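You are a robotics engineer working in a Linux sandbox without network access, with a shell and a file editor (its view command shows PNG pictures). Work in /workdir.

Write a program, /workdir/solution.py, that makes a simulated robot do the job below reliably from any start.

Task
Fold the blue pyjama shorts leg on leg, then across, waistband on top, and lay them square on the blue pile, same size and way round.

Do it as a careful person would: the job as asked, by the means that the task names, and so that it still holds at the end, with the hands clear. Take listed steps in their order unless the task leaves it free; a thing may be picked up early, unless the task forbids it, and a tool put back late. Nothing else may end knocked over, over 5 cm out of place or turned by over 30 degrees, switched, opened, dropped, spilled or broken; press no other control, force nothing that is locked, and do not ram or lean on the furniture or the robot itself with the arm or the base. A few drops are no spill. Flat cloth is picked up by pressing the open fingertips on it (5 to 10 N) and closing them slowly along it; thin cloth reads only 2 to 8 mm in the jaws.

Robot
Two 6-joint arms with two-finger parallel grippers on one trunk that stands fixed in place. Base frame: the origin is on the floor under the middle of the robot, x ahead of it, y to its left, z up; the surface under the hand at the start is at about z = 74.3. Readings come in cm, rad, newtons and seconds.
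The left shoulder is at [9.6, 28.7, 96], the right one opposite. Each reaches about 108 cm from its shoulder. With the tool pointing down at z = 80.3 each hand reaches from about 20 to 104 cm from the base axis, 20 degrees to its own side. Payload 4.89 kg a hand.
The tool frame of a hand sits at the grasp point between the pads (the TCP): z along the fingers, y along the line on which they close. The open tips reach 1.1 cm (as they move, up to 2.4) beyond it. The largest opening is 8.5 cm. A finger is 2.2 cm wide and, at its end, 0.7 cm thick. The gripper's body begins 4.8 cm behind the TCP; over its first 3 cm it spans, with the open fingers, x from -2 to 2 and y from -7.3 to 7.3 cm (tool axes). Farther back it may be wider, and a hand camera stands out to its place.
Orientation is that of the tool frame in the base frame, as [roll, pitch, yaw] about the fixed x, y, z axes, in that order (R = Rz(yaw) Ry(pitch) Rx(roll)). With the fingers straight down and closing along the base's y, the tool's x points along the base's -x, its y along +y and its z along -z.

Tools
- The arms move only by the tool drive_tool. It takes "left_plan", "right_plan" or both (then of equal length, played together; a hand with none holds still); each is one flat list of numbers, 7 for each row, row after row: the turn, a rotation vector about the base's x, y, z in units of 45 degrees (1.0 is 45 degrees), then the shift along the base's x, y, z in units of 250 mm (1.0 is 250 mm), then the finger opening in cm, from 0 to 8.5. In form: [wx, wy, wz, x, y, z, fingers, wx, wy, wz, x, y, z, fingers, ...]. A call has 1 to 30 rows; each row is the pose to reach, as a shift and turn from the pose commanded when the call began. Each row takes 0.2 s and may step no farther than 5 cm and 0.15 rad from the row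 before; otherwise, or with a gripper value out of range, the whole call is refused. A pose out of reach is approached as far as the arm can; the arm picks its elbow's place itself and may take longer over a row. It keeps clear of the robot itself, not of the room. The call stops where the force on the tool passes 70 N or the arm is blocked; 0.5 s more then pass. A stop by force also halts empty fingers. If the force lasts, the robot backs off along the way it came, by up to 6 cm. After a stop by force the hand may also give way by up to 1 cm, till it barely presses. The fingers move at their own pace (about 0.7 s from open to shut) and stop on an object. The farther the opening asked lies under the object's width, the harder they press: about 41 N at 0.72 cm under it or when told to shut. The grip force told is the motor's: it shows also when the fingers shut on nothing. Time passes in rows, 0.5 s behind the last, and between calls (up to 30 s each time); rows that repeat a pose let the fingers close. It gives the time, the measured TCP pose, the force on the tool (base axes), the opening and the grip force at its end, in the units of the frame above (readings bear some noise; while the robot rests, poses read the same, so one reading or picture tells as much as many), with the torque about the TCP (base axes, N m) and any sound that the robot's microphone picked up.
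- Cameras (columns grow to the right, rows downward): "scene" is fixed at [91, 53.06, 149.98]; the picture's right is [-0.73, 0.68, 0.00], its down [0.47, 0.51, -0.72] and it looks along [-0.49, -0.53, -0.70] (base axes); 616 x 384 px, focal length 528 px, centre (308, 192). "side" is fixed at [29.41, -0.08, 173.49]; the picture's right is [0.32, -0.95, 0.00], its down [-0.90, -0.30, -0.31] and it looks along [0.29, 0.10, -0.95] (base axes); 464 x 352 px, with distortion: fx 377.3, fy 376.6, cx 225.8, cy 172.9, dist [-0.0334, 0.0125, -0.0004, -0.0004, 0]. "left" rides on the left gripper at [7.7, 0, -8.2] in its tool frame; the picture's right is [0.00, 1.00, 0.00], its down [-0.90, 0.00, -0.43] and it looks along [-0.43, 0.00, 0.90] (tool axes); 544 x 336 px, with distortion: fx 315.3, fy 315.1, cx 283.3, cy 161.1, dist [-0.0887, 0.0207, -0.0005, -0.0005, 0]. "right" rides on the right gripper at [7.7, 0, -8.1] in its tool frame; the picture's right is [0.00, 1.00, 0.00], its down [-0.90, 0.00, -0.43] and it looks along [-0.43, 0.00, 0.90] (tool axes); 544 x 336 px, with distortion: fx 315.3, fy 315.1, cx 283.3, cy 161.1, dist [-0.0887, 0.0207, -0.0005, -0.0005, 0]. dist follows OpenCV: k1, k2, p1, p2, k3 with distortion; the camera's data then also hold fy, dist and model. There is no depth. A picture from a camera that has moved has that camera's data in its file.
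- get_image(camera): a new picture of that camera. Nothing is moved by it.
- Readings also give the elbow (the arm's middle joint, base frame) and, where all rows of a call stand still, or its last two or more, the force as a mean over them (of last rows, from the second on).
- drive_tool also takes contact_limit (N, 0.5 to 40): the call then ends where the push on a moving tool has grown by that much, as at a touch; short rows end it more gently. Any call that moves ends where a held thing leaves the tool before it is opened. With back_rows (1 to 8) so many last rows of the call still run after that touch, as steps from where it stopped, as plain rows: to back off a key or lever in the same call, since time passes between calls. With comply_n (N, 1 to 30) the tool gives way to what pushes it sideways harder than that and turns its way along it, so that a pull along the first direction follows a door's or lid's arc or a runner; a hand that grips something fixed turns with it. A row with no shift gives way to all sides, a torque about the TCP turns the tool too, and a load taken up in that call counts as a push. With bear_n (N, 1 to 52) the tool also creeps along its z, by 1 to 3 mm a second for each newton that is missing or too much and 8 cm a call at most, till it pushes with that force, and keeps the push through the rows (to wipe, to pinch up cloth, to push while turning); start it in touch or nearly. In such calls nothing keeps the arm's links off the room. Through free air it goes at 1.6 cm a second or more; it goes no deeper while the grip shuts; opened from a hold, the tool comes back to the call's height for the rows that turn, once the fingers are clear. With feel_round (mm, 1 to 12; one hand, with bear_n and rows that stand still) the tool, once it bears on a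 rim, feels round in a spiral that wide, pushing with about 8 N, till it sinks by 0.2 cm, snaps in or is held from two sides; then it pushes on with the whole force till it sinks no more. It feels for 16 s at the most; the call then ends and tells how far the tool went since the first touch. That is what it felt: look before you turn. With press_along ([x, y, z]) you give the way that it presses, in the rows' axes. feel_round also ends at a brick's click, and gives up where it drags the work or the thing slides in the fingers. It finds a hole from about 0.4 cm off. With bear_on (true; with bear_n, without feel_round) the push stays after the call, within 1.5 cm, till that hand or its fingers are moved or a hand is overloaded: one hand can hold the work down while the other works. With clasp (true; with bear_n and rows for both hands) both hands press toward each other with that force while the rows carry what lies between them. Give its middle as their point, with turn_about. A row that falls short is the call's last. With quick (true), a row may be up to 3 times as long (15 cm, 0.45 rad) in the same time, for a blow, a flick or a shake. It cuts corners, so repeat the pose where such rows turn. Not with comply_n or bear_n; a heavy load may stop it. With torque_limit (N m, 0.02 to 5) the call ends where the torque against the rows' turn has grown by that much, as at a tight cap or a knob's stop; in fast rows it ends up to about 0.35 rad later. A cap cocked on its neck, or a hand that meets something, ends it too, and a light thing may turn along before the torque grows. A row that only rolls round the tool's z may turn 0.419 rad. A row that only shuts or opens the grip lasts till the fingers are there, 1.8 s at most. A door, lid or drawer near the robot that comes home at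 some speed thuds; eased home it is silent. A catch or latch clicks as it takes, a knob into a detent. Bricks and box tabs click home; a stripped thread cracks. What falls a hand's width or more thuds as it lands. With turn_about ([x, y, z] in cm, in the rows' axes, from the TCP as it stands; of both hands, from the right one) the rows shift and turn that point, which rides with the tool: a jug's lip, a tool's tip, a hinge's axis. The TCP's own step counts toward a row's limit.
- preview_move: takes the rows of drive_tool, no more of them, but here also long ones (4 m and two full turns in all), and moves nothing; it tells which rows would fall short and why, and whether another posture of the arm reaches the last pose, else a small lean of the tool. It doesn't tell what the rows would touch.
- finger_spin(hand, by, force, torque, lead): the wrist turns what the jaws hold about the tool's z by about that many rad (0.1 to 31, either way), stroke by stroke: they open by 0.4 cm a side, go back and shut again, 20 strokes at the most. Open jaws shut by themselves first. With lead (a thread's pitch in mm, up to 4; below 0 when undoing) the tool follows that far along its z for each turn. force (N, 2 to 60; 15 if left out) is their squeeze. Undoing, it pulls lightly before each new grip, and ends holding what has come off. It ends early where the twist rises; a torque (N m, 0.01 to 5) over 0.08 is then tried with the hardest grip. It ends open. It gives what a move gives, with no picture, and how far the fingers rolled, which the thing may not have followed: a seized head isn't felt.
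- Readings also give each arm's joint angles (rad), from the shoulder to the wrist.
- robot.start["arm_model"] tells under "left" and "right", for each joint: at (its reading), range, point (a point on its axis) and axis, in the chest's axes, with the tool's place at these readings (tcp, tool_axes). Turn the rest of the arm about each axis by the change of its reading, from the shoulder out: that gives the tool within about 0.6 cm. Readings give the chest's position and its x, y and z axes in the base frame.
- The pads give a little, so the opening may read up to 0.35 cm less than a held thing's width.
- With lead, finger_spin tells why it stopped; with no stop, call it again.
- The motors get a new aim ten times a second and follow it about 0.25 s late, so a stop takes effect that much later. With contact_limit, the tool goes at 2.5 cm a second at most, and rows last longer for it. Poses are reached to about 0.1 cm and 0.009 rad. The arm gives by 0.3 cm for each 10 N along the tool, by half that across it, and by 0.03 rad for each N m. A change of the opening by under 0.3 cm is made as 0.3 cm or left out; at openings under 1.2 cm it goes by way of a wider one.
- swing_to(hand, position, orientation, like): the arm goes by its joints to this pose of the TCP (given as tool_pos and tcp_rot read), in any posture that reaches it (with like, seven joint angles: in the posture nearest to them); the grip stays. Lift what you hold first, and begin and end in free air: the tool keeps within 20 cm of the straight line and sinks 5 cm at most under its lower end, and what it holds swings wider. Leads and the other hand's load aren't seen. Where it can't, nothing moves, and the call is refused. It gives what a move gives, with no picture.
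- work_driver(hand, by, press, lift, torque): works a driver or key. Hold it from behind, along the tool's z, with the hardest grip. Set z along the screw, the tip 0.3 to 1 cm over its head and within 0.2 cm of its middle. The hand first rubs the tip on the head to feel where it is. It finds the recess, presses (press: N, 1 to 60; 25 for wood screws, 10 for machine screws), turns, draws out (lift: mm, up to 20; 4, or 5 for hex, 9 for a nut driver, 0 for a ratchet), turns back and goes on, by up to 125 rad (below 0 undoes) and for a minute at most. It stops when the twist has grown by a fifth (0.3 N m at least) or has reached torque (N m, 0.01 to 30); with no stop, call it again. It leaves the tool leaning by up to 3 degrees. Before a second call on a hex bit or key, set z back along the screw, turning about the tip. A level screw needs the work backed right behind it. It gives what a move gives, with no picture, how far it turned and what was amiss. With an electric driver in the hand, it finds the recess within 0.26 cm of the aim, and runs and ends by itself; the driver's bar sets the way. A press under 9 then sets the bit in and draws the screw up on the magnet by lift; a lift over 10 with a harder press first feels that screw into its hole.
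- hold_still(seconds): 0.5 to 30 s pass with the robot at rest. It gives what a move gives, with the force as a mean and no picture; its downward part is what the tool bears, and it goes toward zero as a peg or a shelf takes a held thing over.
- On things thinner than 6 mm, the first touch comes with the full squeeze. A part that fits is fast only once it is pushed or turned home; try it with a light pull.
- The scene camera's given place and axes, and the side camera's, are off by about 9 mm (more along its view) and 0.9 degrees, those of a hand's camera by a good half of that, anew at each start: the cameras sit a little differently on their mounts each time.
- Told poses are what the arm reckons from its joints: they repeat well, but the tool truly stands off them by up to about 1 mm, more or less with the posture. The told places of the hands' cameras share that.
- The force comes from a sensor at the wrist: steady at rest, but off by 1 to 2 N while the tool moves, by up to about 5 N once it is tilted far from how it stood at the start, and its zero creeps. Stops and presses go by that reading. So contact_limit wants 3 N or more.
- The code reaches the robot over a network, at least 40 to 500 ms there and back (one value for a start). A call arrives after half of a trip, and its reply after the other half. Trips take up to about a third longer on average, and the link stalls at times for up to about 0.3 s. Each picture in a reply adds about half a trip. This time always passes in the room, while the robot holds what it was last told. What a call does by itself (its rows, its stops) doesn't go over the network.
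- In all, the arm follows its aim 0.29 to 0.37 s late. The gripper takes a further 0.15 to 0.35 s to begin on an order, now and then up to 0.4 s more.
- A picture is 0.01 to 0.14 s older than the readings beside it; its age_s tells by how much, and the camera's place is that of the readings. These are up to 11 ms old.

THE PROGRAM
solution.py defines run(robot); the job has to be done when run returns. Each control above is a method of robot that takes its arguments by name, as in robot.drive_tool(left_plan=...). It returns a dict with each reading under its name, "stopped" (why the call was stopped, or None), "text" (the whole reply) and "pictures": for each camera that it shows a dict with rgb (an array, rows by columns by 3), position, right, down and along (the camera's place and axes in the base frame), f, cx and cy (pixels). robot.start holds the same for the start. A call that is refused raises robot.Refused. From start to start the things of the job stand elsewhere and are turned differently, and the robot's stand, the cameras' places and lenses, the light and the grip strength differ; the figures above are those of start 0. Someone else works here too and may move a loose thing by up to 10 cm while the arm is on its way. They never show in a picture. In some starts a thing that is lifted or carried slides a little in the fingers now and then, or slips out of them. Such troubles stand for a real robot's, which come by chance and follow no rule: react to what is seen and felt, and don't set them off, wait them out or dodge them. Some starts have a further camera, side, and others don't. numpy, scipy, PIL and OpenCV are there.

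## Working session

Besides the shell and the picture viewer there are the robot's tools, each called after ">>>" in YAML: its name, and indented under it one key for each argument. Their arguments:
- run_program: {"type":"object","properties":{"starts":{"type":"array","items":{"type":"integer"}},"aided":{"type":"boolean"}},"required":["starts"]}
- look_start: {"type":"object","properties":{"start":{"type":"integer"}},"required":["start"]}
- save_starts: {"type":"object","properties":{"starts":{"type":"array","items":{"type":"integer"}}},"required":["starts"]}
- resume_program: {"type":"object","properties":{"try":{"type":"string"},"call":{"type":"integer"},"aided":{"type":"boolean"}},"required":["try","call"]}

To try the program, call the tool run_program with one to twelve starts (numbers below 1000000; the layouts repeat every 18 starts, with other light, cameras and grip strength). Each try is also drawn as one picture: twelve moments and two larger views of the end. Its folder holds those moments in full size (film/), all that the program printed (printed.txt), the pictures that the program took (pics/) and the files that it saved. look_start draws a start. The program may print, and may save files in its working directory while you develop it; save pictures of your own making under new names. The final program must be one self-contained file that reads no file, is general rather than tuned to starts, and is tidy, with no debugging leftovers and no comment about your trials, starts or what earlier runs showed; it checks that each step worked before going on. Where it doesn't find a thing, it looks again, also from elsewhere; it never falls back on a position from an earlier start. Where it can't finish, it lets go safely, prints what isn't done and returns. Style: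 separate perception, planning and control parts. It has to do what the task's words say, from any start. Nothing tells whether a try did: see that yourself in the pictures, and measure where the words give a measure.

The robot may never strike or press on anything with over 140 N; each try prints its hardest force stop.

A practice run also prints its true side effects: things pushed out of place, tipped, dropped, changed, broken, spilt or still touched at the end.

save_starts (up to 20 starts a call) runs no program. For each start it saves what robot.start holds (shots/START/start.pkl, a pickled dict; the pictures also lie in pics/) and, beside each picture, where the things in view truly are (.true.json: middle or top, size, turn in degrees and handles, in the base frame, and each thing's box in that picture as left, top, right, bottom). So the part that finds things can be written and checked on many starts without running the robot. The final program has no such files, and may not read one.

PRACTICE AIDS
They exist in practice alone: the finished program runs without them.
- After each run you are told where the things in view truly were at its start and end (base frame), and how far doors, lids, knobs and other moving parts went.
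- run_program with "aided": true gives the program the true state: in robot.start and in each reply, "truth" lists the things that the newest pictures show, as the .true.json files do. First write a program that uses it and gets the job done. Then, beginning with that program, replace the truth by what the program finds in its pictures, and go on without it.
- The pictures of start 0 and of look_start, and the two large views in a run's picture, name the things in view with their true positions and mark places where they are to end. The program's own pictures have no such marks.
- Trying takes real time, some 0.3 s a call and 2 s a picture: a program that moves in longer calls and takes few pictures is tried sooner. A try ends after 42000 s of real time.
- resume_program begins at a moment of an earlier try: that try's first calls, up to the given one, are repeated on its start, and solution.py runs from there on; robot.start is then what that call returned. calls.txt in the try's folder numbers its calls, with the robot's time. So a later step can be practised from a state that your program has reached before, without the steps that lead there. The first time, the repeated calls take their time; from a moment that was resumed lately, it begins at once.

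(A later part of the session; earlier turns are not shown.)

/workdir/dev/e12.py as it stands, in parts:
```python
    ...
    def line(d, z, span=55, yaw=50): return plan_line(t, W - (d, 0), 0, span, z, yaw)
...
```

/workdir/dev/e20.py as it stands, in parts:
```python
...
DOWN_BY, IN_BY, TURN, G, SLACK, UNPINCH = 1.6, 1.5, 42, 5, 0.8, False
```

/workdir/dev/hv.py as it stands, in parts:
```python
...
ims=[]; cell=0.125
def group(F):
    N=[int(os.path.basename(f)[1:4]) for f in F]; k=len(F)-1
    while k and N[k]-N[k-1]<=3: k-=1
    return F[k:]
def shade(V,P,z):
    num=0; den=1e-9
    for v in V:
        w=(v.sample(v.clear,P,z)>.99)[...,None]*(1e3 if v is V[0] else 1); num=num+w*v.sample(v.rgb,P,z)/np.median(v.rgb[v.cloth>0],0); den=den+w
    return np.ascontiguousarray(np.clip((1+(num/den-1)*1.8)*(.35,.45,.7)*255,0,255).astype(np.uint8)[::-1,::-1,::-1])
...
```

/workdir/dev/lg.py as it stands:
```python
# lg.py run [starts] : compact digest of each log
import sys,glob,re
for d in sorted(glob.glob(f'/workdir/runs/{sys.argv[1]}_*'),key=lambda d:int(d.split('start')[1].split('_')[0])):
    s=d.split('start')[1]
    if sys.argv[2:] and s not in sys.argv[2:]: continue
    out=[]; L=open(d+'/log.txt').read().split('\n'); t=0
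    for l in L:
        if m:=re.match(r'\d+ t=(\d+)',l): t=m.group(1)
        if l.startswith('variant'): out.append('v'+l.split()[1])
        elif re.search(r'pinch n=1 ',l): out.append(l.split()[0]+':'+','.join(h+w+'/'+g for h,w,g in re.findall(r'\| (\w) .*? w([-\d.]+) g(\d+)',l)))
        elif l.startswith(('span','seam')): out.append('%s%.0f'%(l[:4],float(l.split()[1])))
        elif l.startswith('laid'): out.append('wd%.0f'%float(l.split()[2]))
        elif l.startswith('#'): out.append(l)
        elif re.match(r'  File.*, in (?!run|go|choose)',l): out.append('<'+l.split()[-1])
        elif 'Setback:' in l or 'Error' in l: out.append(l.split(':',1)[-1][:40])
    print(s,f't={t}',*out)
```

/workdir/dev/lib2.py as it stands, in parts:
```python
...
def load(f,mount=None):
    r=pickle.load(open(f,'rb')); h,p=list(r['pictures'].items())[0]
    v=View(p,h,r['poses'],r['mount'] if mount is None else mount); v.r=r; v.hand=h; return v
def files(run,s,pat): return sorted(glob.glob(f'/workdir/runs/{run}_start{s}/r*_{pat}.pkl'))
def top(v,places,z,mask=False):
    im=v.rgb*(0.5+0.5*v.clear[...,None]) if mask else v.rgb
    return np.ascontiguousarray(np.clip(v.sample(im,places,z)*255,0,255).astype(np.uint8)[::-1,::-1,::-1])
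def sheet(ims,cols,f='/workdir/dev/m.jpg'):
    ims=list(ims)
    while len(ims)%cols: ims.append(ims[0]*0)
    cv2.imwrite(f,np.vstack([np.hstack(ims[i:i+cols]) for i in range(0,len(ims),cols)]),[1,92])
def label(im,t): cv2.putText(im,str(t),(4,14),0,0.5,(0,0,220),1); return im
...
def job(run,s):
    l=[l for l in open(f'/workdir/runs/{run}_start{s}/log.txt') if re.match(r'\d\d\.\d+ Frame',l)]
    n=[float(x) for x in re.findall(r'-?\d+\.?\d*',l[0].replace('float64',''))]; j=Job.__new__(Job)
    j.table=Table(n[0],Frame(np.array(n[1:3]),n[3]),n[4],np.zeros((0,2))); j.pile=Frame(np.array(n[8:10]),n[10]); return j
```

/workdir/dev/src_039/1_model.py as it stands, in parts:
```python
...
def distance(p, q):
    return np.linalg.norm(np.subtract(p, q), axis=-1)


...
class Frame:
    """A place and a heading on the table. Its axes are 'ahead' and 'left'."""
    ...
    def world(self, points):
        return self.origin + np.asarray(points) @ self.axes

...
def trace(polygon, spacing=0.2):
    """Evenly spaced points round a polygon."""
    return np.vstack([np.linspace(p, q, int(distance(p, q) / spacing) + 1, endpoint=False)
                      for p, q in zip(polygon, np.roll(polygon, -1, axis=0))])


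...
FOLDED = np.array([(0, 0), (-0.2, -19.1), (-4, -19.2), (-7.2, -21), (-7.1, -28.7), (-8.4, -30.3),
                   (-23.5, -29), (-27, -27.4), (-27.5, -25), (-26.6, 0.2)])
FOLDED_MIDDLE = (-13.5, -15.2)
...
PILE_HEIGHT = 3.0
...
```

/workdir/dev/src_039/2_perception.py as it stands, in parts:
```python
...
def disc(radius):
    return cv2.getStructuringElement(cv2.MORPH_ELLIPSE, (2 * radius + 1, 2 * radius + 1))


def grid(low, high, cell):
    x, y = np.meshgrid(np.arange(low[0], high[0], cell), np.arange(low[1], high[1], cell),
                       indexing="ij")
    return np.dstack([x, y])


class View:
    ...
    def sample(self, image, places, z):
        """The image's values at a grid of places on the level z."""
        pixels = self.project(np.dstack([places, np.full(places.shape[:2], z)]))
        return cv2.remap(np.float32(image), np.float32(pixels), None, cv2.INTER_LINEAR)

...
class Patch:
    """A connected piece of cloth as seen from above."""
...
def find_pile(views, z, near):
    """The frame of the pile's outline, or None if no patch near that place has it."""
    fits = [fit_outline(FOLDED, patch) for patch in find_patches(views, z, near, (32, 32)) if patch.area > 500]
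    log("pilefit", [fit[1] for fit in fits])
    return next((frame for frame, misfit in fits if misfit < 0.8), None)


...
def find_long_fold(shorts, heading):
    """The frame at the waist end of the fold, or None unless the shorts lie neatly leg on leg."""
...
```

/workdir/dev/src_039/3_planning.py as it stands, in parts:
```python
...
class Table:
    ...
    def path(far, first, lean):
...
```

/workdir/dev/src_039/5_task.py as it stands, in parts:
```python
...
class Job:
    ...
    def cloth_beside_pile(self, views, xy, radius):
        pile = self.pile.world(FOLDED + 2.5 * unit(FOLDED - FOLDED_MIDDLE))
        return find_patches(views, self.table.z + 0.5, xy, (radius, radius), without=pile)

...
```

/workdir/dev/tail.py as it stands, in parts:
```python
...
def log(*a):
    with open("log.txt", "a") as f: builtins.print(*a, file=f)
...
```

View /workdir/dev/m.jpg

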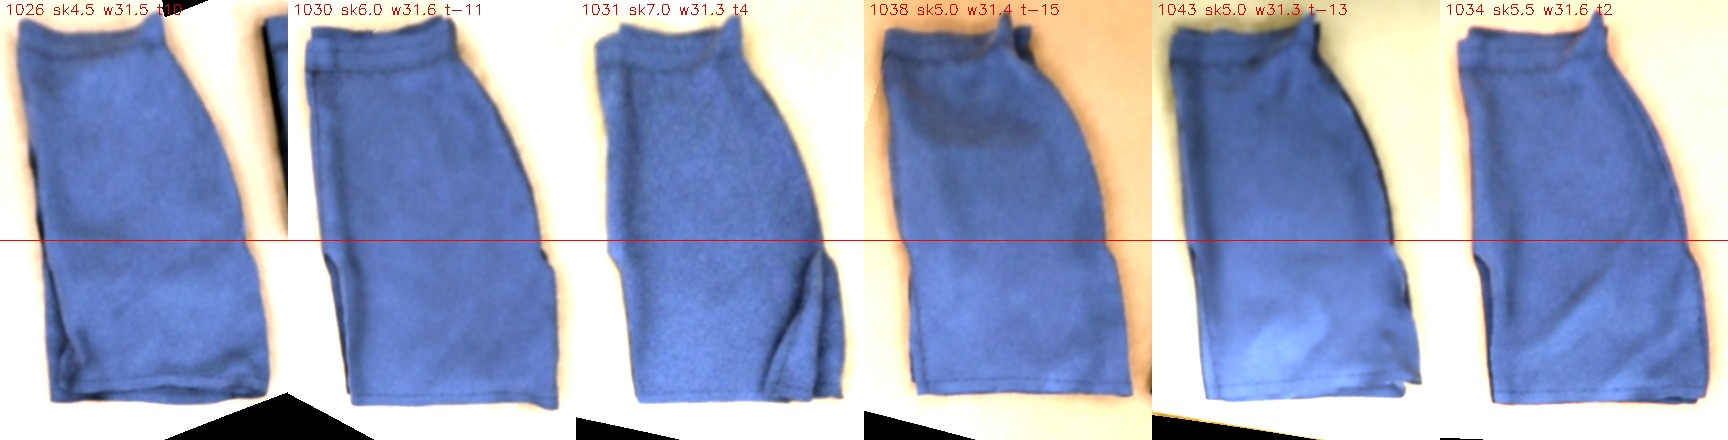

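```bash
cd /workdir/dev; ls ../runs/039_start1034/pics | tail -5; cat fin.py; python lg.py 038 | tr '#' '\n' | grep -E "^ pile|FORCED|^1[0-9]{3}" | cut -c1-30 | tr '\n' ' '
```

```text
176_left.png
214_right.json
214_right.png
216_right.json
216_right.png
# fin.py run starts : halved (last left_halve) and end views in the pile's frame, with pile outline
from lib2 import *
run,starts=sys.argv[1],sys.argv[2].split(','); cols=int(sys.argv[3]) if sys.argv[3:] else 4
if starts==['all']: starts=sorted((d.split('start')[1] for d in glob.glob(f'/workdir/runs/{run}_*')),key=lambda x:int(x.split('_')[0]))
ims=[]; cell=0.1
for s in starts:
    F=files(run,s,'right_end')
    if not F: continue
    j=job(run,s); v=load(F[0]); L=grid((-35,-38),(7,7),cell); P=j.pile.world(L); z=j.table.z+4.6
    im=v.sample(v.rgb,P,z); im=im/np.median(v.rgb[v.cloth>0],0)*(.35,.45,.7); o=np.ascontiguousarray(np.clip(im*255,0,255).astype(np.uint8)[::-1,::-1,::-1])
    px=lambda q:np.int32(((7,7)-np.array(q))/cell)[...,::-1]
    cv2.polylines(o,[px(FOLDED)],True,(0,0,255),1)
    for t in v.r.get('truth') or []:
        if 'own_corners' in t:
            for i,q in enumerate(t['own_corners']+[t['neck']]): cv2.circle(o,tuple(int(x) for x in px(j.pile.local(np.array(q[:2])))),4,[(0,0,255),(255,0,255),(0,255,0),(255,255,0),(0,255,255)][i],2)
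            print(s,{k:np.round(x,1).tolist() for k,x in t.items() if k in('size','top_z')},round(t['top_z']-j.table.z,1), j.pile.local(np.array(t['corners'])[:,:2]).round(1).tolist())
    p=find_patches([v],z,j.pile.world((-13,-15)),(30,30))[0]; l=j.pile.local(p.edge); print(s,l.min(0),l.max(0),np.ptp(l,axis=0))
    ims.append(label(o,s))
sheet(ims,cols)
1026 t=729 v0 46:l0.75/6 58:r0 1027 t=721 v1 44:l0.44/18 57:r  pile 0.6   !! FORCED | 174:r0.28/91   pile 0.8 197:l0.2/95 209:r0.6 1029 t=824 v1 48:l0.4/79 61:r0  pile 0.5   pile 0.5  1030 t=444 v1 44:l0.35/26 57:r 1031 t=872 v0 47:l0.56/17 59:r  pile 0.5   !! FORCED | 177:r0.51/15   pile 0.5 201:l0.67/4 214:r0.9 1032 t=882 v1 46:l0.2/54 58:r0  pile 0.6   !! FORCED | 172:r0.52/10   pile 0.7 194:l0.4/19 205:r0.2 1034 t=943 v1 43:l0.29/73 56:r  pile 0.5   !! FORCED | 169:r0.59/14   pile 0.5 192:l0.33/73 204:r0. 1038 t=886 v1 45:l0.2/73 58:r0 1039 t=880 v0 46:l0.76/10 59:r  pile 0.6   !! FORCED | 171:r0.72/13   pile 0.5 195:l0.23/40 208:r0. 1040 t=438 v1 45:l0.67/7 57:r0  pile 0.4  1042 t=769 v1 43:l0.59/7 55:r0  pile 0.6   pile 0.6  1043 t=525 v1 48:l0.63/7   pile 0.5  
```

```bash
cd /workdir; ls runs/039_start1034/film | head -20; python - <<'EOF'
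import cv2,glob,numpy as np
im=cv2.imread('/workdir/runs/039_start1034/film.png'); print(im.shape)
EOF
```

```text
00_0s.png
01_19s.png
02_45s.png
03_63s.png
04_84s.png
05_102s.png
06_130s.png
07_159s.png
08_193s.png
09_227s.png
10_285s.png
11_329s.png
(1000, 1280, 3)
```

View /workdir/runs/039_start1034/film.png

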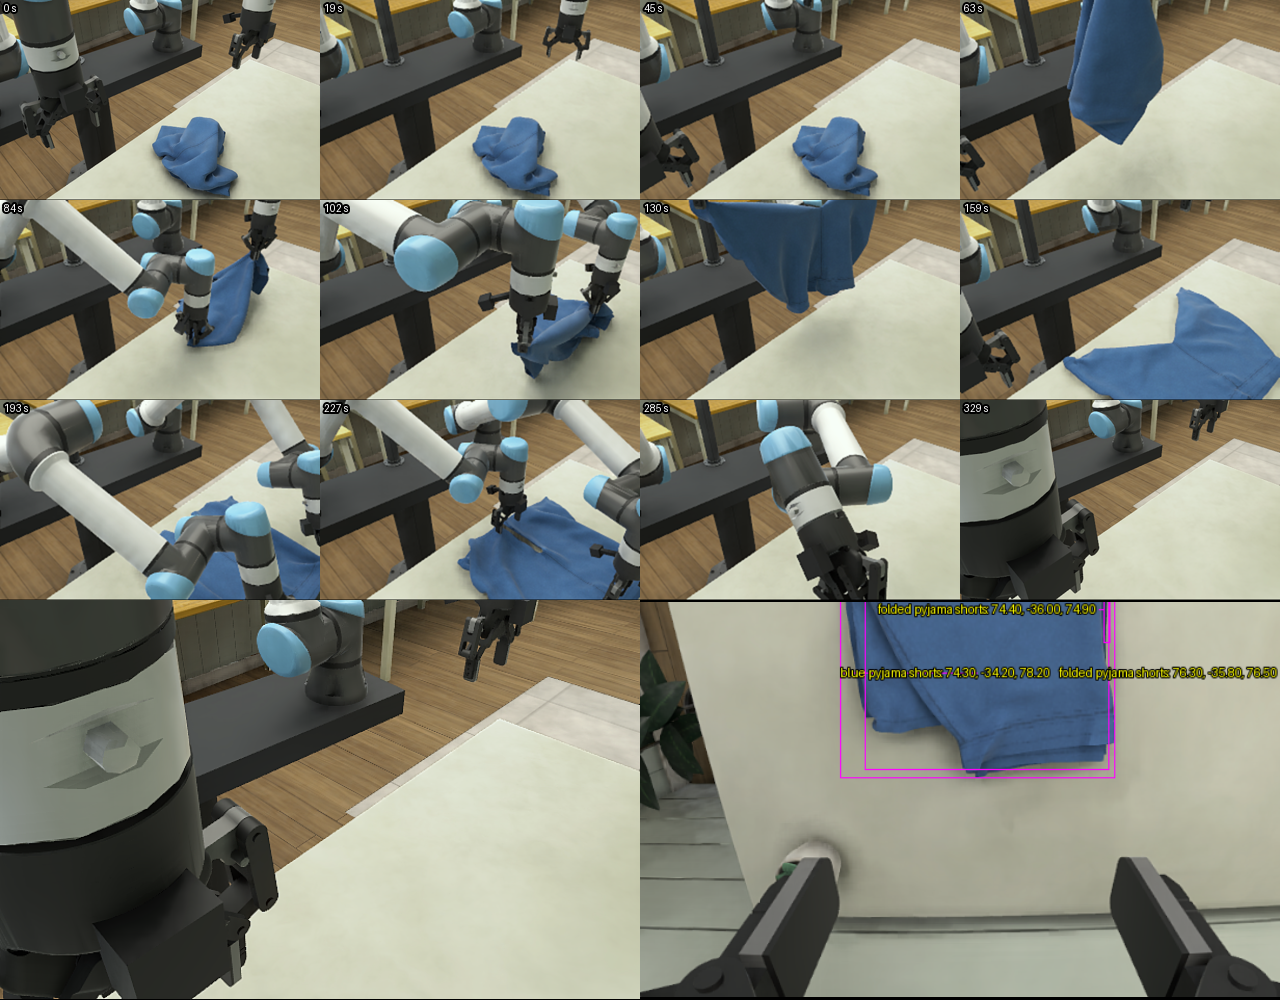

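```bash
cd /workdir/dev; cat > zv.py <<'EOF'
# zv.py run starts cols: zoomed, contrast-enhanced end views with cm ticks (pile frame from truth shift if it moved)
from hv import *
cell=float(sys.argv[4]) if sys.argv[4:] else 0.0625; ims=[]
for s in starts:
    F=files(run,s,'right_end')
    if not F: continue
    j=job(run,s); v=load(group(F)[0]); z=j.table.z+4.6
    c=[load(f) for f in files(run,s,'right_halve')][-1]; pile=find_pile([c],j.table.z+PILE_HEIGHT,j.pile.world(FOLDED_MIDDLE))
    if not pile or distance(pile.world(FOLDED),j.pile.world(FOLDED)).max()<=.8: pile=j.pile
    hi=np.array((4,4)); o=shade([v],pile.world(grid((-31,-34),hi,cell)),z); px=lambda q:np.int32((hi-np.array(q))/cell)[...,::-1]
    for q in trace(FOLDED,1.0): cv2.circle(o,tuple(map(int,px(q))),1,(0,0,255),-1)
    for a in (-3,-9,-17,-24):
        for b in (*range(-3,3),*range(-32,-26)): cv2.line(o,tuple(map(int,px((a,b)))),tuple(map(int,px((a-(.7 if b%5==0 else .3),b)))),(0,255,255),1)
    ims.append(label(o,s))
sheet(ims,cols)
EOF
python zv.py 039 1027,1029,1032,1034,1038,1039,1040,1042,1043 3
```

```text
(no output)
```

View /workdir/dev/m.jpg

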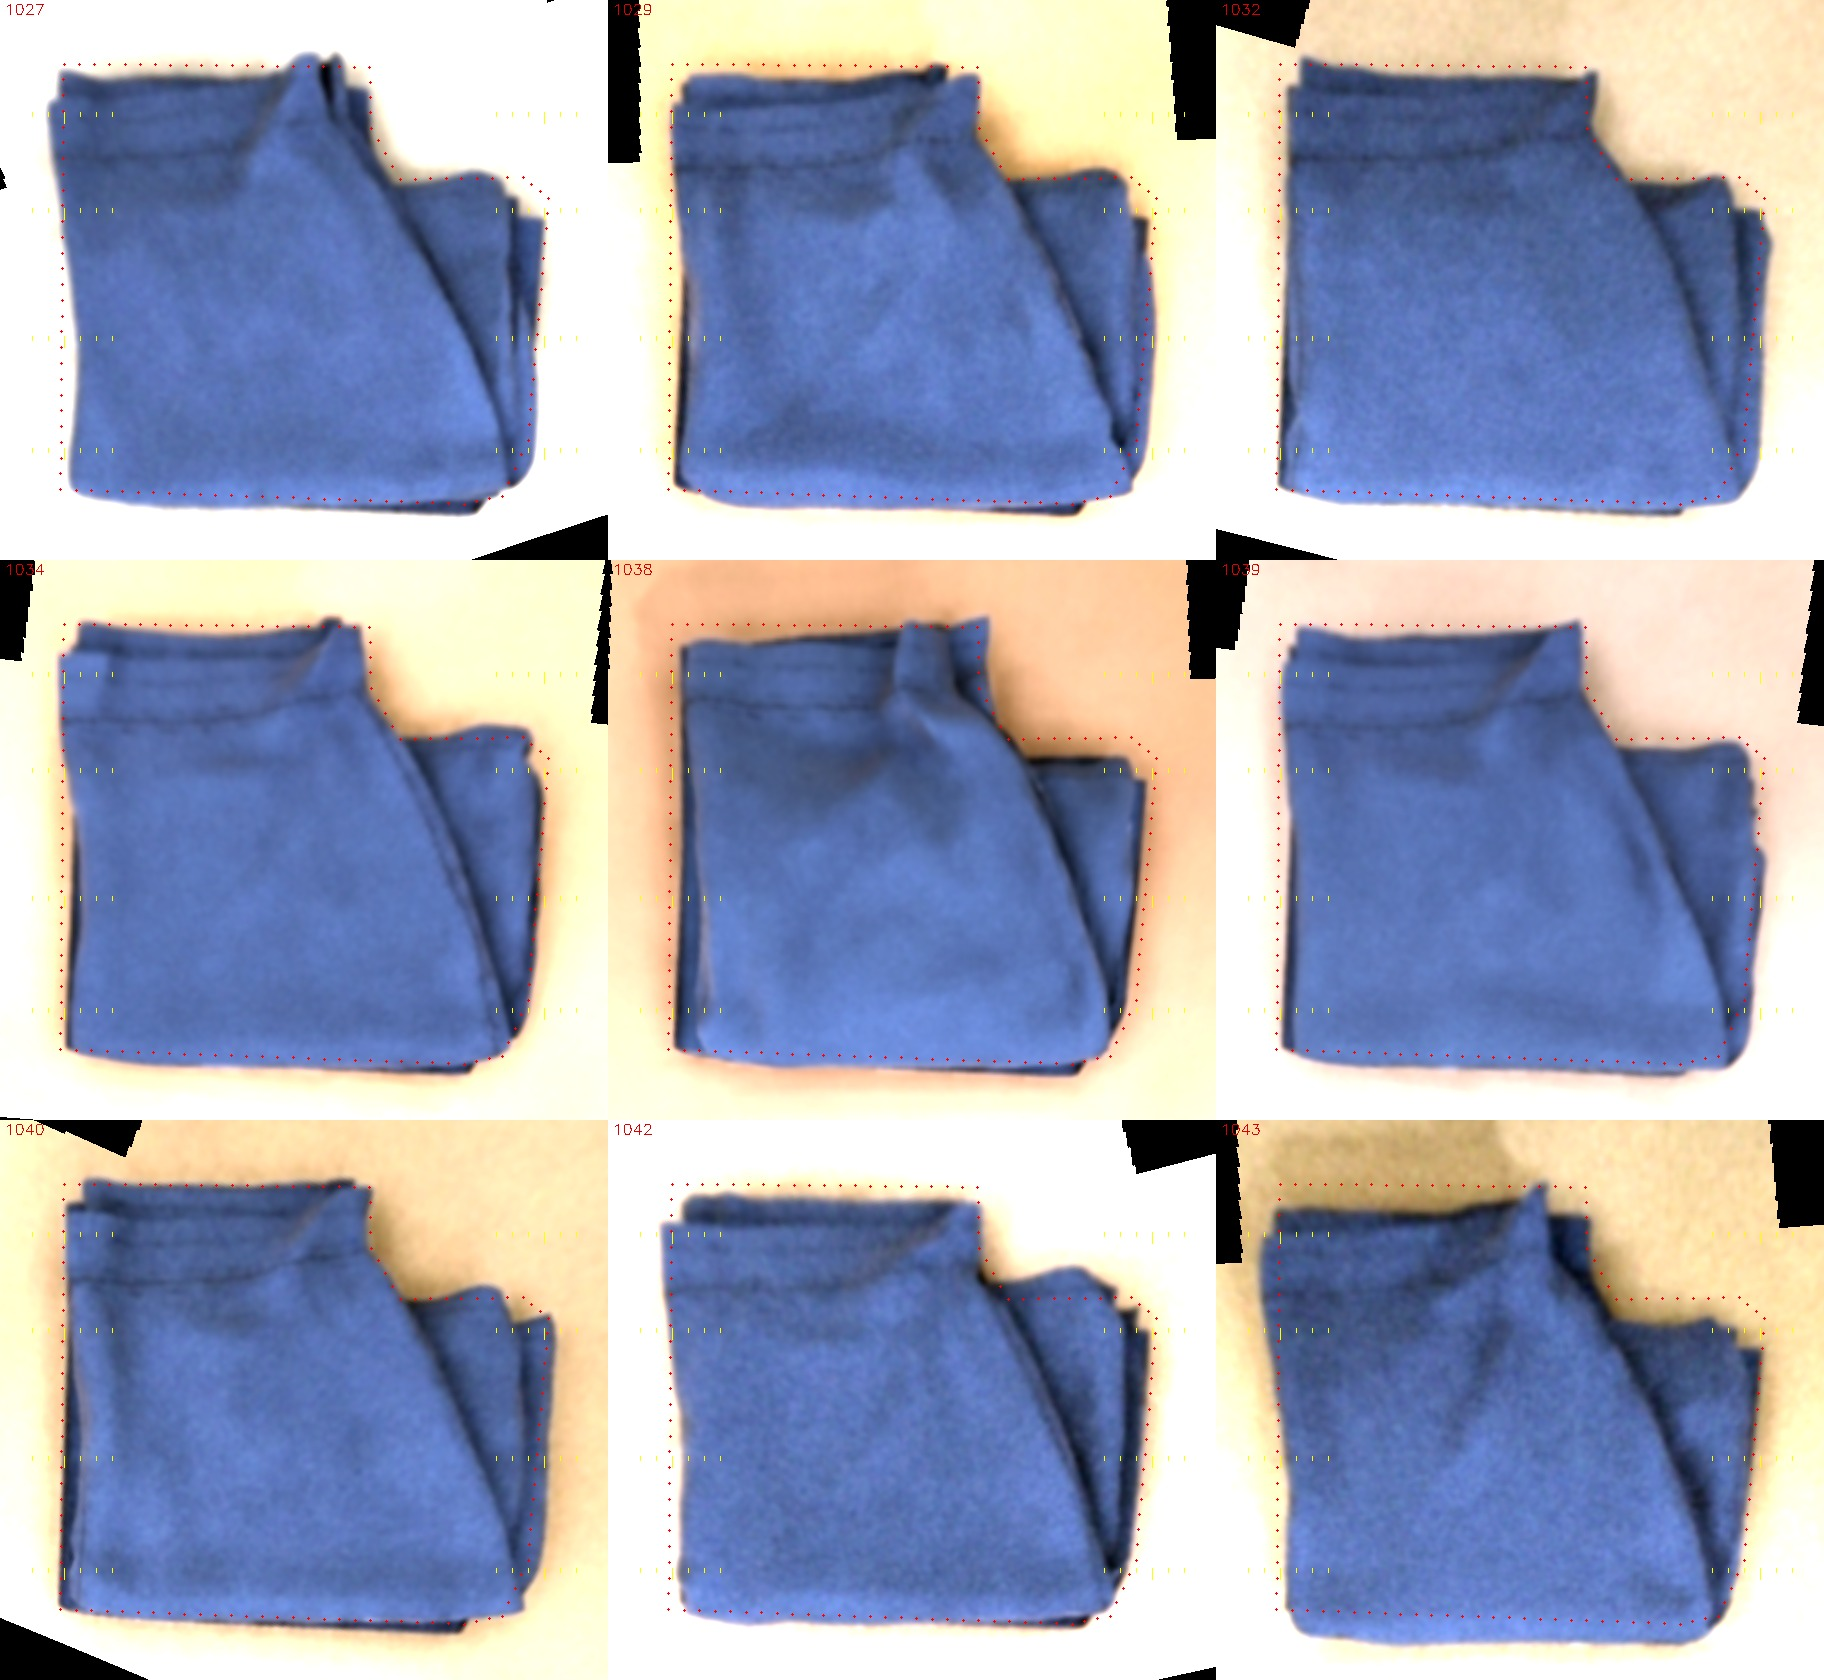

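```bash
cd /workdir/dev; python - <<'EOF'
from lib2 import *
for s in (1042,1043,1032):
    last=None
    for f in files('039',s,'*'):
        r=pickle.load(open(f,'rb'))
        P=[t for t in r.get('truth') or [] if t['name'].startswith('folded')]
        if P:
            c=max(P,key=lambda t:t['centre'][2])['centre']
            if c!=last and len(P)==2: print(s,os.path.basename(f),c); last=c
    j=job('039',s); print(j.table.front,j.pile)
EOF
grep -E "^(7[4-9]|8[0-2]|9[0-9]|10[0-9]|12[89]|13[0-9]) " ../runs/039_start1042/log.txt | sed 's#do/new/##; s#new/##g; s#F\[[^]]*\]##g' | cut -c1-200
```

```text
1042 r016_left_survey.pkl [70.8, -6.1, 76.0]
1042 r107_left_legs.pkl [70.4, -8.6, 76.0]
Frame(origin=array([40.46, 13.4 ]), heading=-2.5) Frame(origin=array([87.64,  5.78]), heading=-13.743646138374892)
1043 r016_left_survey.pkl [80.2, -40.3, 76.6]
1043 r355_right_end.pkl [79.7, -40.4, 76.6]
Frame(origin=array([ 49.22, -20.49]), heading=-4.5) Frame(origin=array([ 95.97, -27.02]), heading=-8.70361803441802)
1032 r016_left_survey.pkl [74.5, -47.4, 75.5]
1032 r178_right_end.pkl [74.3, -47.6, 75.5]
Frame(origin=array([ 43.43, -27.45]), heading=-2.5) Frame(origin=array([ 84.25, -29.31]), heading=12.671698090360547)
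74 t=130 pick:first/take_far_corners/hang_taut/move n=15 | l [ 45.41  59.39 123.81]  w0.27 g73.7 | r [ 43.37  11.03 124.04]  w0.31 g7.2 
75 t=135 pick:first/take_far_corners/hang_taut/tighten/feel n=20 | l [ 45.71  67.96 123.76]  w0.27 g73.2 | r [ 43.05   2.59 124.05]  w0.31 g8.6 STOP stopped in row 20 (left hand): the force on the too
76 t=136 pick:first/take_far_corners/hang_taut/tighten/move n=1 | l [ 45.76  67.4  123.8 ]  w0.27 g73.4 | r [ 43.03   3.04 124.13]  w0.31 g8.1 
77 t=141 legs:first/lay_down/move n=20 | l [ 88.41  68.45 122.71]  w0.27 g74.0 | r [ 79.68  11.65 122.45]  w0.31 g8.0 
78 t=146 legs:first/lay_down/move n=20 | l [54.23 73.58 80.39]  w0.27 g73.6 | r [45.79 17.27 80.39]  w0.31 g6.6 
79 t=147 legs:first/lay_down/release/move n=1 | l [54.23 73.58 80.31]  w4.02 g0.1 | r [45.87 17.19 80.17]  w4.02 g0.0 
80 t=149 legs:first/lay_down/release/move n=6 | l [55.15 76.08 89.43]  w4.02 g0.1 | r [45.95 13.66 89.41]  w4.02 g0.1 
81 t=152 legs:first/lay_down/see/look_down/travel/move n=11 | l [ 48.39  44.8  126.92]  w8.5 g0.0 | r [ 59.64  -7.44 101.66]  w8.46 g0.0 
90 t=166 wide:first/spread_by_waistband/find_shorts/see/look_down/travel/move n=6 | l [ 54.38  54.73 120.09]  w8.5 g0.0 | r [ 59.61  -7.44 101.75]  w8.46 g0.0 
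92 t=170 wide:first/spread_by_waistband/take/move n=12 | l [86.05 57.23 87.03]  w8.5 g0.1 | r [79.56 24.5  87.29]  w8.46 g0.1 
95 t=178 wide:first/spread_by_waistband/take/pinch/press/move n=23 | l [86.23 57.41 77.78]  w5.15 g0.1 | r [79.46 23.84 78.23]  w4.88 g0.1 
96 t=180 wide:first/spread_by_waistband/take/pinch/press/move n=3 | l [86.29 57.37 75.94]  w5.03 g0.4 | r [79.44 23.82 76.22]  w4.88 g0.2 
97 t=182 wide:first/spread_by_waistband/take/pinch/press/move n=1 | l [86.3  57.37 75.89]  w5.03 g0.1 | r [79.48 23.85 76.06]  w4.91 g0.9 
98 t=183 wide:first/spread_by_waistband/take/pinch/press/move n=1 | l [86.31 57.37 75.87]  w5.03 g0.7 | r [79.46 23.83 76.03]  w4.88 g0.4 
99 t=184 wide:first/spread_by_waistband/take/pinch/press/move n=1 | l [86.31 57.37 75.86]  w5.03 g1.1 
100 t=186 wide:first/spread_by_waistband/take/pinch n=6 | l [86.28 57.4  76.21]  w1.44 g1.4 | r [79.47 23.63 76.3 ]  w1.44 g1.3 
101 t=192 wide:first/spread_by_waistband/take/pinch n=1 | l [86.29 57.39 76.21]  w0.43 g14.7 | r [79.44 23.61 76.27]  w0.27 g32.8 
102 t=198 legs:first/spread_by_waistband/lay_down/move n=26 | l [ 46.31  45.59 126.44]  w0.43 g13.1 | r [ 48.12  13.32 126.6 ]  w0.27 g32.5 
103 t=204 legs:first/spread_by_waistband/lay_down/move n=26 | l [86.25 56.27 80.02]  w0.43 g13.8 | r [87.27 23.43 79.73]  w0.27 g31.8 
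104 t=206 legs:first/spread_by_waistband/lay_down/release/move n=1 | l [86.38 56.29 79.74]  w4.06 g0.0 | r [87.47 23.42 79.65]  w4.02 g0.0 
105 t=209 legs:first/spread_by_waistband/lay_down/release/move n=6 | l [86.51 59.33 88.84]  w4.06 g0.0 | r [88.21 20.33 88.39]  w4.02 g0.0 
106 t=214 legs:first/spread_by_waistband/lay_down/see/look_down/travel/move n=19 | l [ 46.84  39.02 127.03]  w8.46 g0.0 | r [ 59.56  -7.51 101.82]  w8.35 g0.0 
108 t=216 legs:first/spread_by_waistband/lay_down/see/look_down/travel/move n=4 | l [ 60.92  39.09 127.02]  w8.46 g0.1 | r [ 59.58  -7.36 101.73]  w8.35 g0.1 
128 t=255 halve:fold_leg_on_leg/take_line/pinch n=1 | l [86.78 38.59 76.28]  w0.55 g46.0 | r [50.96 34.2  76.18]  w0.43 g9.6 
129 t=259 halve:fold_leg_on_leg/move n=18 | l [ 90.37  26.28 110.29]  w0.51 g45.3 | r [ 61.1    8.81 102.22]  w0.43 g9.0 
130 t=261 halve:fold_leg_on_leg/tighten/feel n=7 | l [ 91.84  27.05 110.17]  w0.51 g45.1 | r [ 59.67   8.01 102.25]  w0.43 g9.8 STOP stopped in row 5 (left hand): the force on the tool changed by as m
131 t=262 halve:fold_leg_on_leg/tighten/feel n=4 | l [ 91.92  27.11 110.25]  w0.51 g45.3 | r [ 59.52   7.91 102.29]  w0.43 g9.2 STOP stopped in row 3 (right hand): the force on the tool changed by as 
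132 t=263 halve:fold_leg_on_leg/tighten/move n=1 | l [ 91.47  26.89 110.34]  w0.51 g45.1 | r [ 59.92   8.18 102.23]  w0.43 g9.6 
133 t=266 halve:fold_leg_on_leg/move n=11 | l [ 92.92  14.36 100.85]  w0.51 g45.1 | r [ 67.63 -13.49 103.49]  w0.43 g9.5 
134 t=271 halve:fold_leg_on_leg/move n=22 | l [88.17 44.01 77.24]  w0.51 g44.4 | r [51.17 32.52 77.3 ]  w0.43 g10.0 
135 t=272 halve:fold_leg_on_leg/release/move n=1 | l [88.18 44.   77.16]  w3.0 g0.2 | r [51.16 32.52 77.19]  w3.04 g0.1 
136 t=274 halve:fold_leg_on_leg/release/move n=6 | l [86.72 46.56 86.11]  w3.0 g0.0 | r [50.13 34.61 86.15]  w3.04 g0.1 
137 t=278 halve:fold_leg_on_leg/check_pile/look_down/travel/move n=12 | l [ 55.04  70.74 101.7 ]  w8.5 g0.0 | r [ 65.59  -5.62 115.05]  w8.5 g0.0 
139 t=281 halve:fold_leg_on_leg/see/look_down/travel/move n=11 | l [ 56.22  27.58 119.08]  w8.5 g0.0 | r [ 59.58  -7.44 101.74]  w8.5 g0.0 
```

```bash
cd /workdir/dev; python - <<'EOF'
from lib2 import *
j=job('039',1042); ims=[]
for f in files('039',1042,'*'):
    n=int(os.path.basename(f)[1:4])
    if n<36 or n>110: continue
    v=load(f); c=np.array((66,22)); R=np.array((28,28)); P=grid(c-R,c+R,.2)
    if v.sample(v.clear,j.pile.world([[(-24,0),(-10,0)]]),j.table.z+3).max()<.9: continue
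    o=top(v,P,j.table.z+2.5); cv2.polylines(o,[np.int32((c+R-j.pile.world(FOLDED))/.2)[:,::-1].copy()],True,(0,0,255),1); ims.append(label(o,os.path.basename(f)))
sheet(ims,6)
EOF
```

```text
(no output)
```

View /workdir/dev/m.jpg

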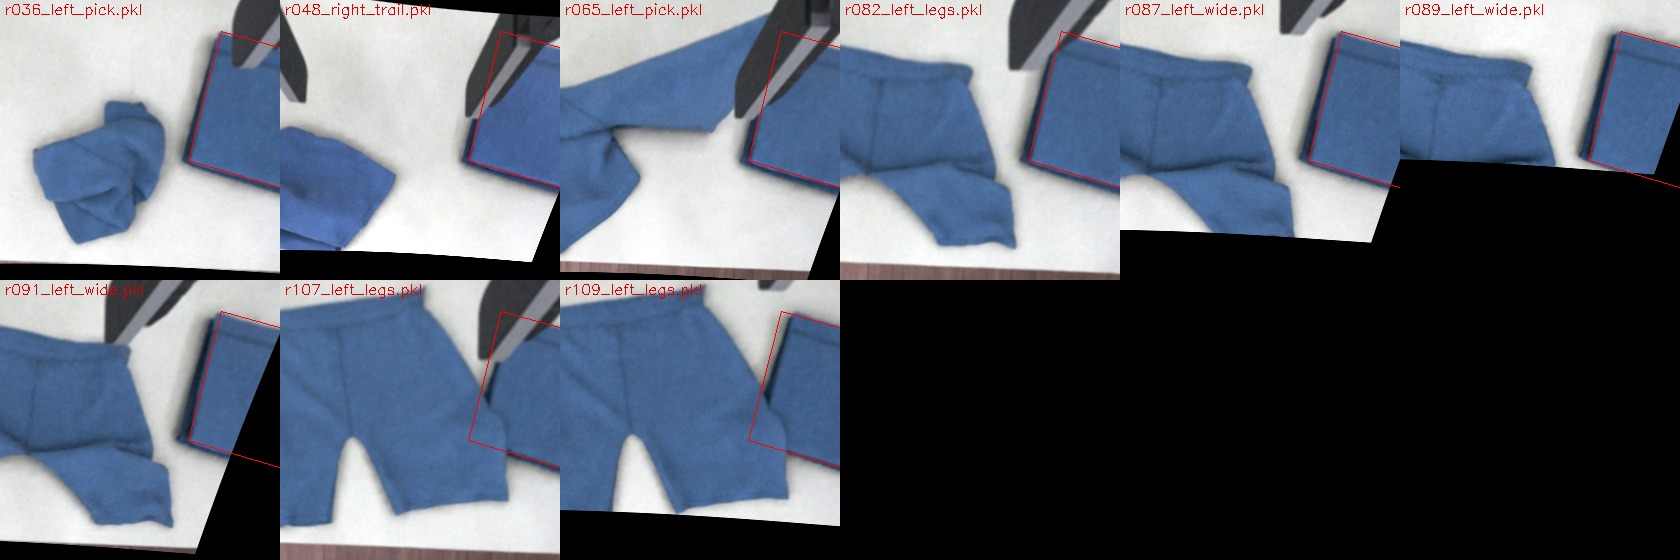

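```bash
cd /workdir/dev; cat > t22.py <<'EOF'
# cache all halved observations: views, patch, fold, truth offsets
from lib2 import *
import lib2; lib2.log=lambda *a:None
out=[]
for run in sys.argv[1].split(','):
  for d in sorted(glob.glob(f'/workdir/runs/{run}_*')):
    s=d.split('start')[1]; F=files(run,s,'left_halve'); G=[]
    for f in F:
        n=int(os.path.basename(f)[1:4])
        if G and n-G[-1][-1][0]<=3: G[-1].append((n,f))
        else: G.append([(n,f)])
    H=[]; n=0
    for l in open(d+'/log.txt'):
        if m:=re.match(r'(\d+) t=',l): n=int(m.group(1))
        if l.startswith('# halving'): H.append((n,float(l.split()[3])))
    for g in G:
        j=job(run,s); V=[load(f) for _,f in g]; p=j.cloth_beside_pile(V,V[0].eye[:2],70)[0]
        h=[h for n,h in H if n<g[0][0]][-1]+j.table.front.heading
        lf=find_long_fold(p,h)
        if not lf: continue
        T=[t for t in V[0].r.get('truth') or [] if 'own_corners' in t]
        c=np.array(T[0]['own_corners']) if T else None
        out.append(dict(name=f'{run}:{s}',files=[f for _,f in g],z=j.table.z,points=p.points,edge=p.edge,fold=(lf.origin,lf.heading),off=distance(c[0,:2],c[1,:2]) if T else np.nan,top=T[0]['top_z']-j.table.z if T else np.nan))
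pickle.dump(out,open('halved.pkl','wb')); print(len(out))
EOF
python t22.py 032,033,034,036,038,039
cat > t23.py <<'EOF'
from lib2 import *
def shadow(views, z, shorts, fold):
    places = fold.world(grid((-48, -32), (-7, 0), 0.25))
    inner = (cKDTree(shorts.points).query(places)[0] < 0.3) & (cKDTree(shorts.edge).query(places)[0] > 2.5)
    view = max(views, key=lambda v: v.sample(v.clear, places, z)[inner].sum())
    light = np.log(view.sample(view.rgb[..., 2], places, z) + 0.02)
    light = cv2.GaussianBlur(light, (0, 0), 1.5)
    dark = cv2.morphologyEx(light, cv2.MORPH_BLACKHAT, disc(6)) * inner * (view.sample(view.clear, places, z) > .99)
    return dark, light
D=pickle.load(open('halved.pkl','rb')); R=[]
for d in D:
    V=[load(f) for f in d['files']]; dark,light=shadow(V,d['z']+.8,Patch(d['points'],d['edge'],True),Frame(*d['fold']))
    score=np.sort(dark.ravel())[-50]
    o=np.clip(140+(light-np.median(light[40:120,50:110]))*330,0,255).astype(np.uint8)[::-1,::-1]; o=cv2.cvtColor(cv2.resize(o,None,fx=1.2,fy=1.2),cv2.COLOR_GRAY2BGR)
    cv2.putText(o,f"{score:.3f} o{d['off']:.1f}",(4,30),0,0.5,(0,0,220),1); R.append((score,label(o,d['name'])))
R.sort(key=lambda r:-r[0]); sheet([o for _,o in R],12)
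EOF
python t23.py
```

```text
Traceback (most recent call last):
  File "/workdir/dev/t22.py", line 17, in <module>
    j=job(run,s); V=[load(f) for _,f in g]; p=j.cloth_beside_pile(V,V[0].eye[:2],70)[0]
                                              ~~~~~~~~~~~~~~~~~~~~~~~~~~~~~~~~~~~~~~^^^
IndexError: list index out of range
Traceback (most recent call last):
  File "/workdir/dev/t23.py", line 10, in <module>
    D=pickle.load(open('halved.pkl','rb')); R=[]
                  ~~~~^^^^^^^^^^^^^^^^^^^
FileNotFoundError: [Errno 2] No such file or directory: 'halved.pkl'
```

View /workdir/dev/m.jpg

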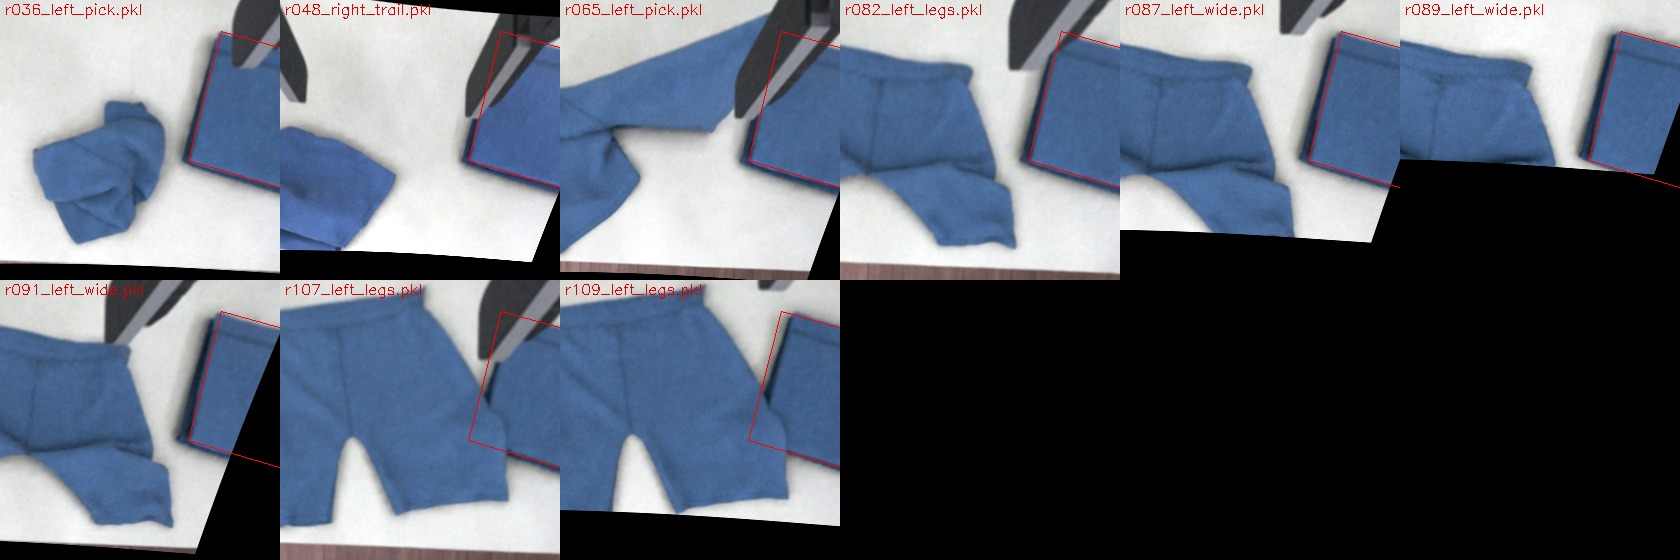

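```bash
cd /workdir/dev; python - <<'EOF'
s=open('t22.py').read()
s=s.replace("p=j.cloth_beside_pile(V,V[0].eye[:2],70)[0]\n","p=j.cloth_beside_pile(V,V[0].eye[:2],70)\n        if not p: continue\n        p=p[0]\n")
open('t22.py','w').write(s)
EOF
python t22.py 032,033,034,036,038,039 && python t23.py
```

```text
56
```

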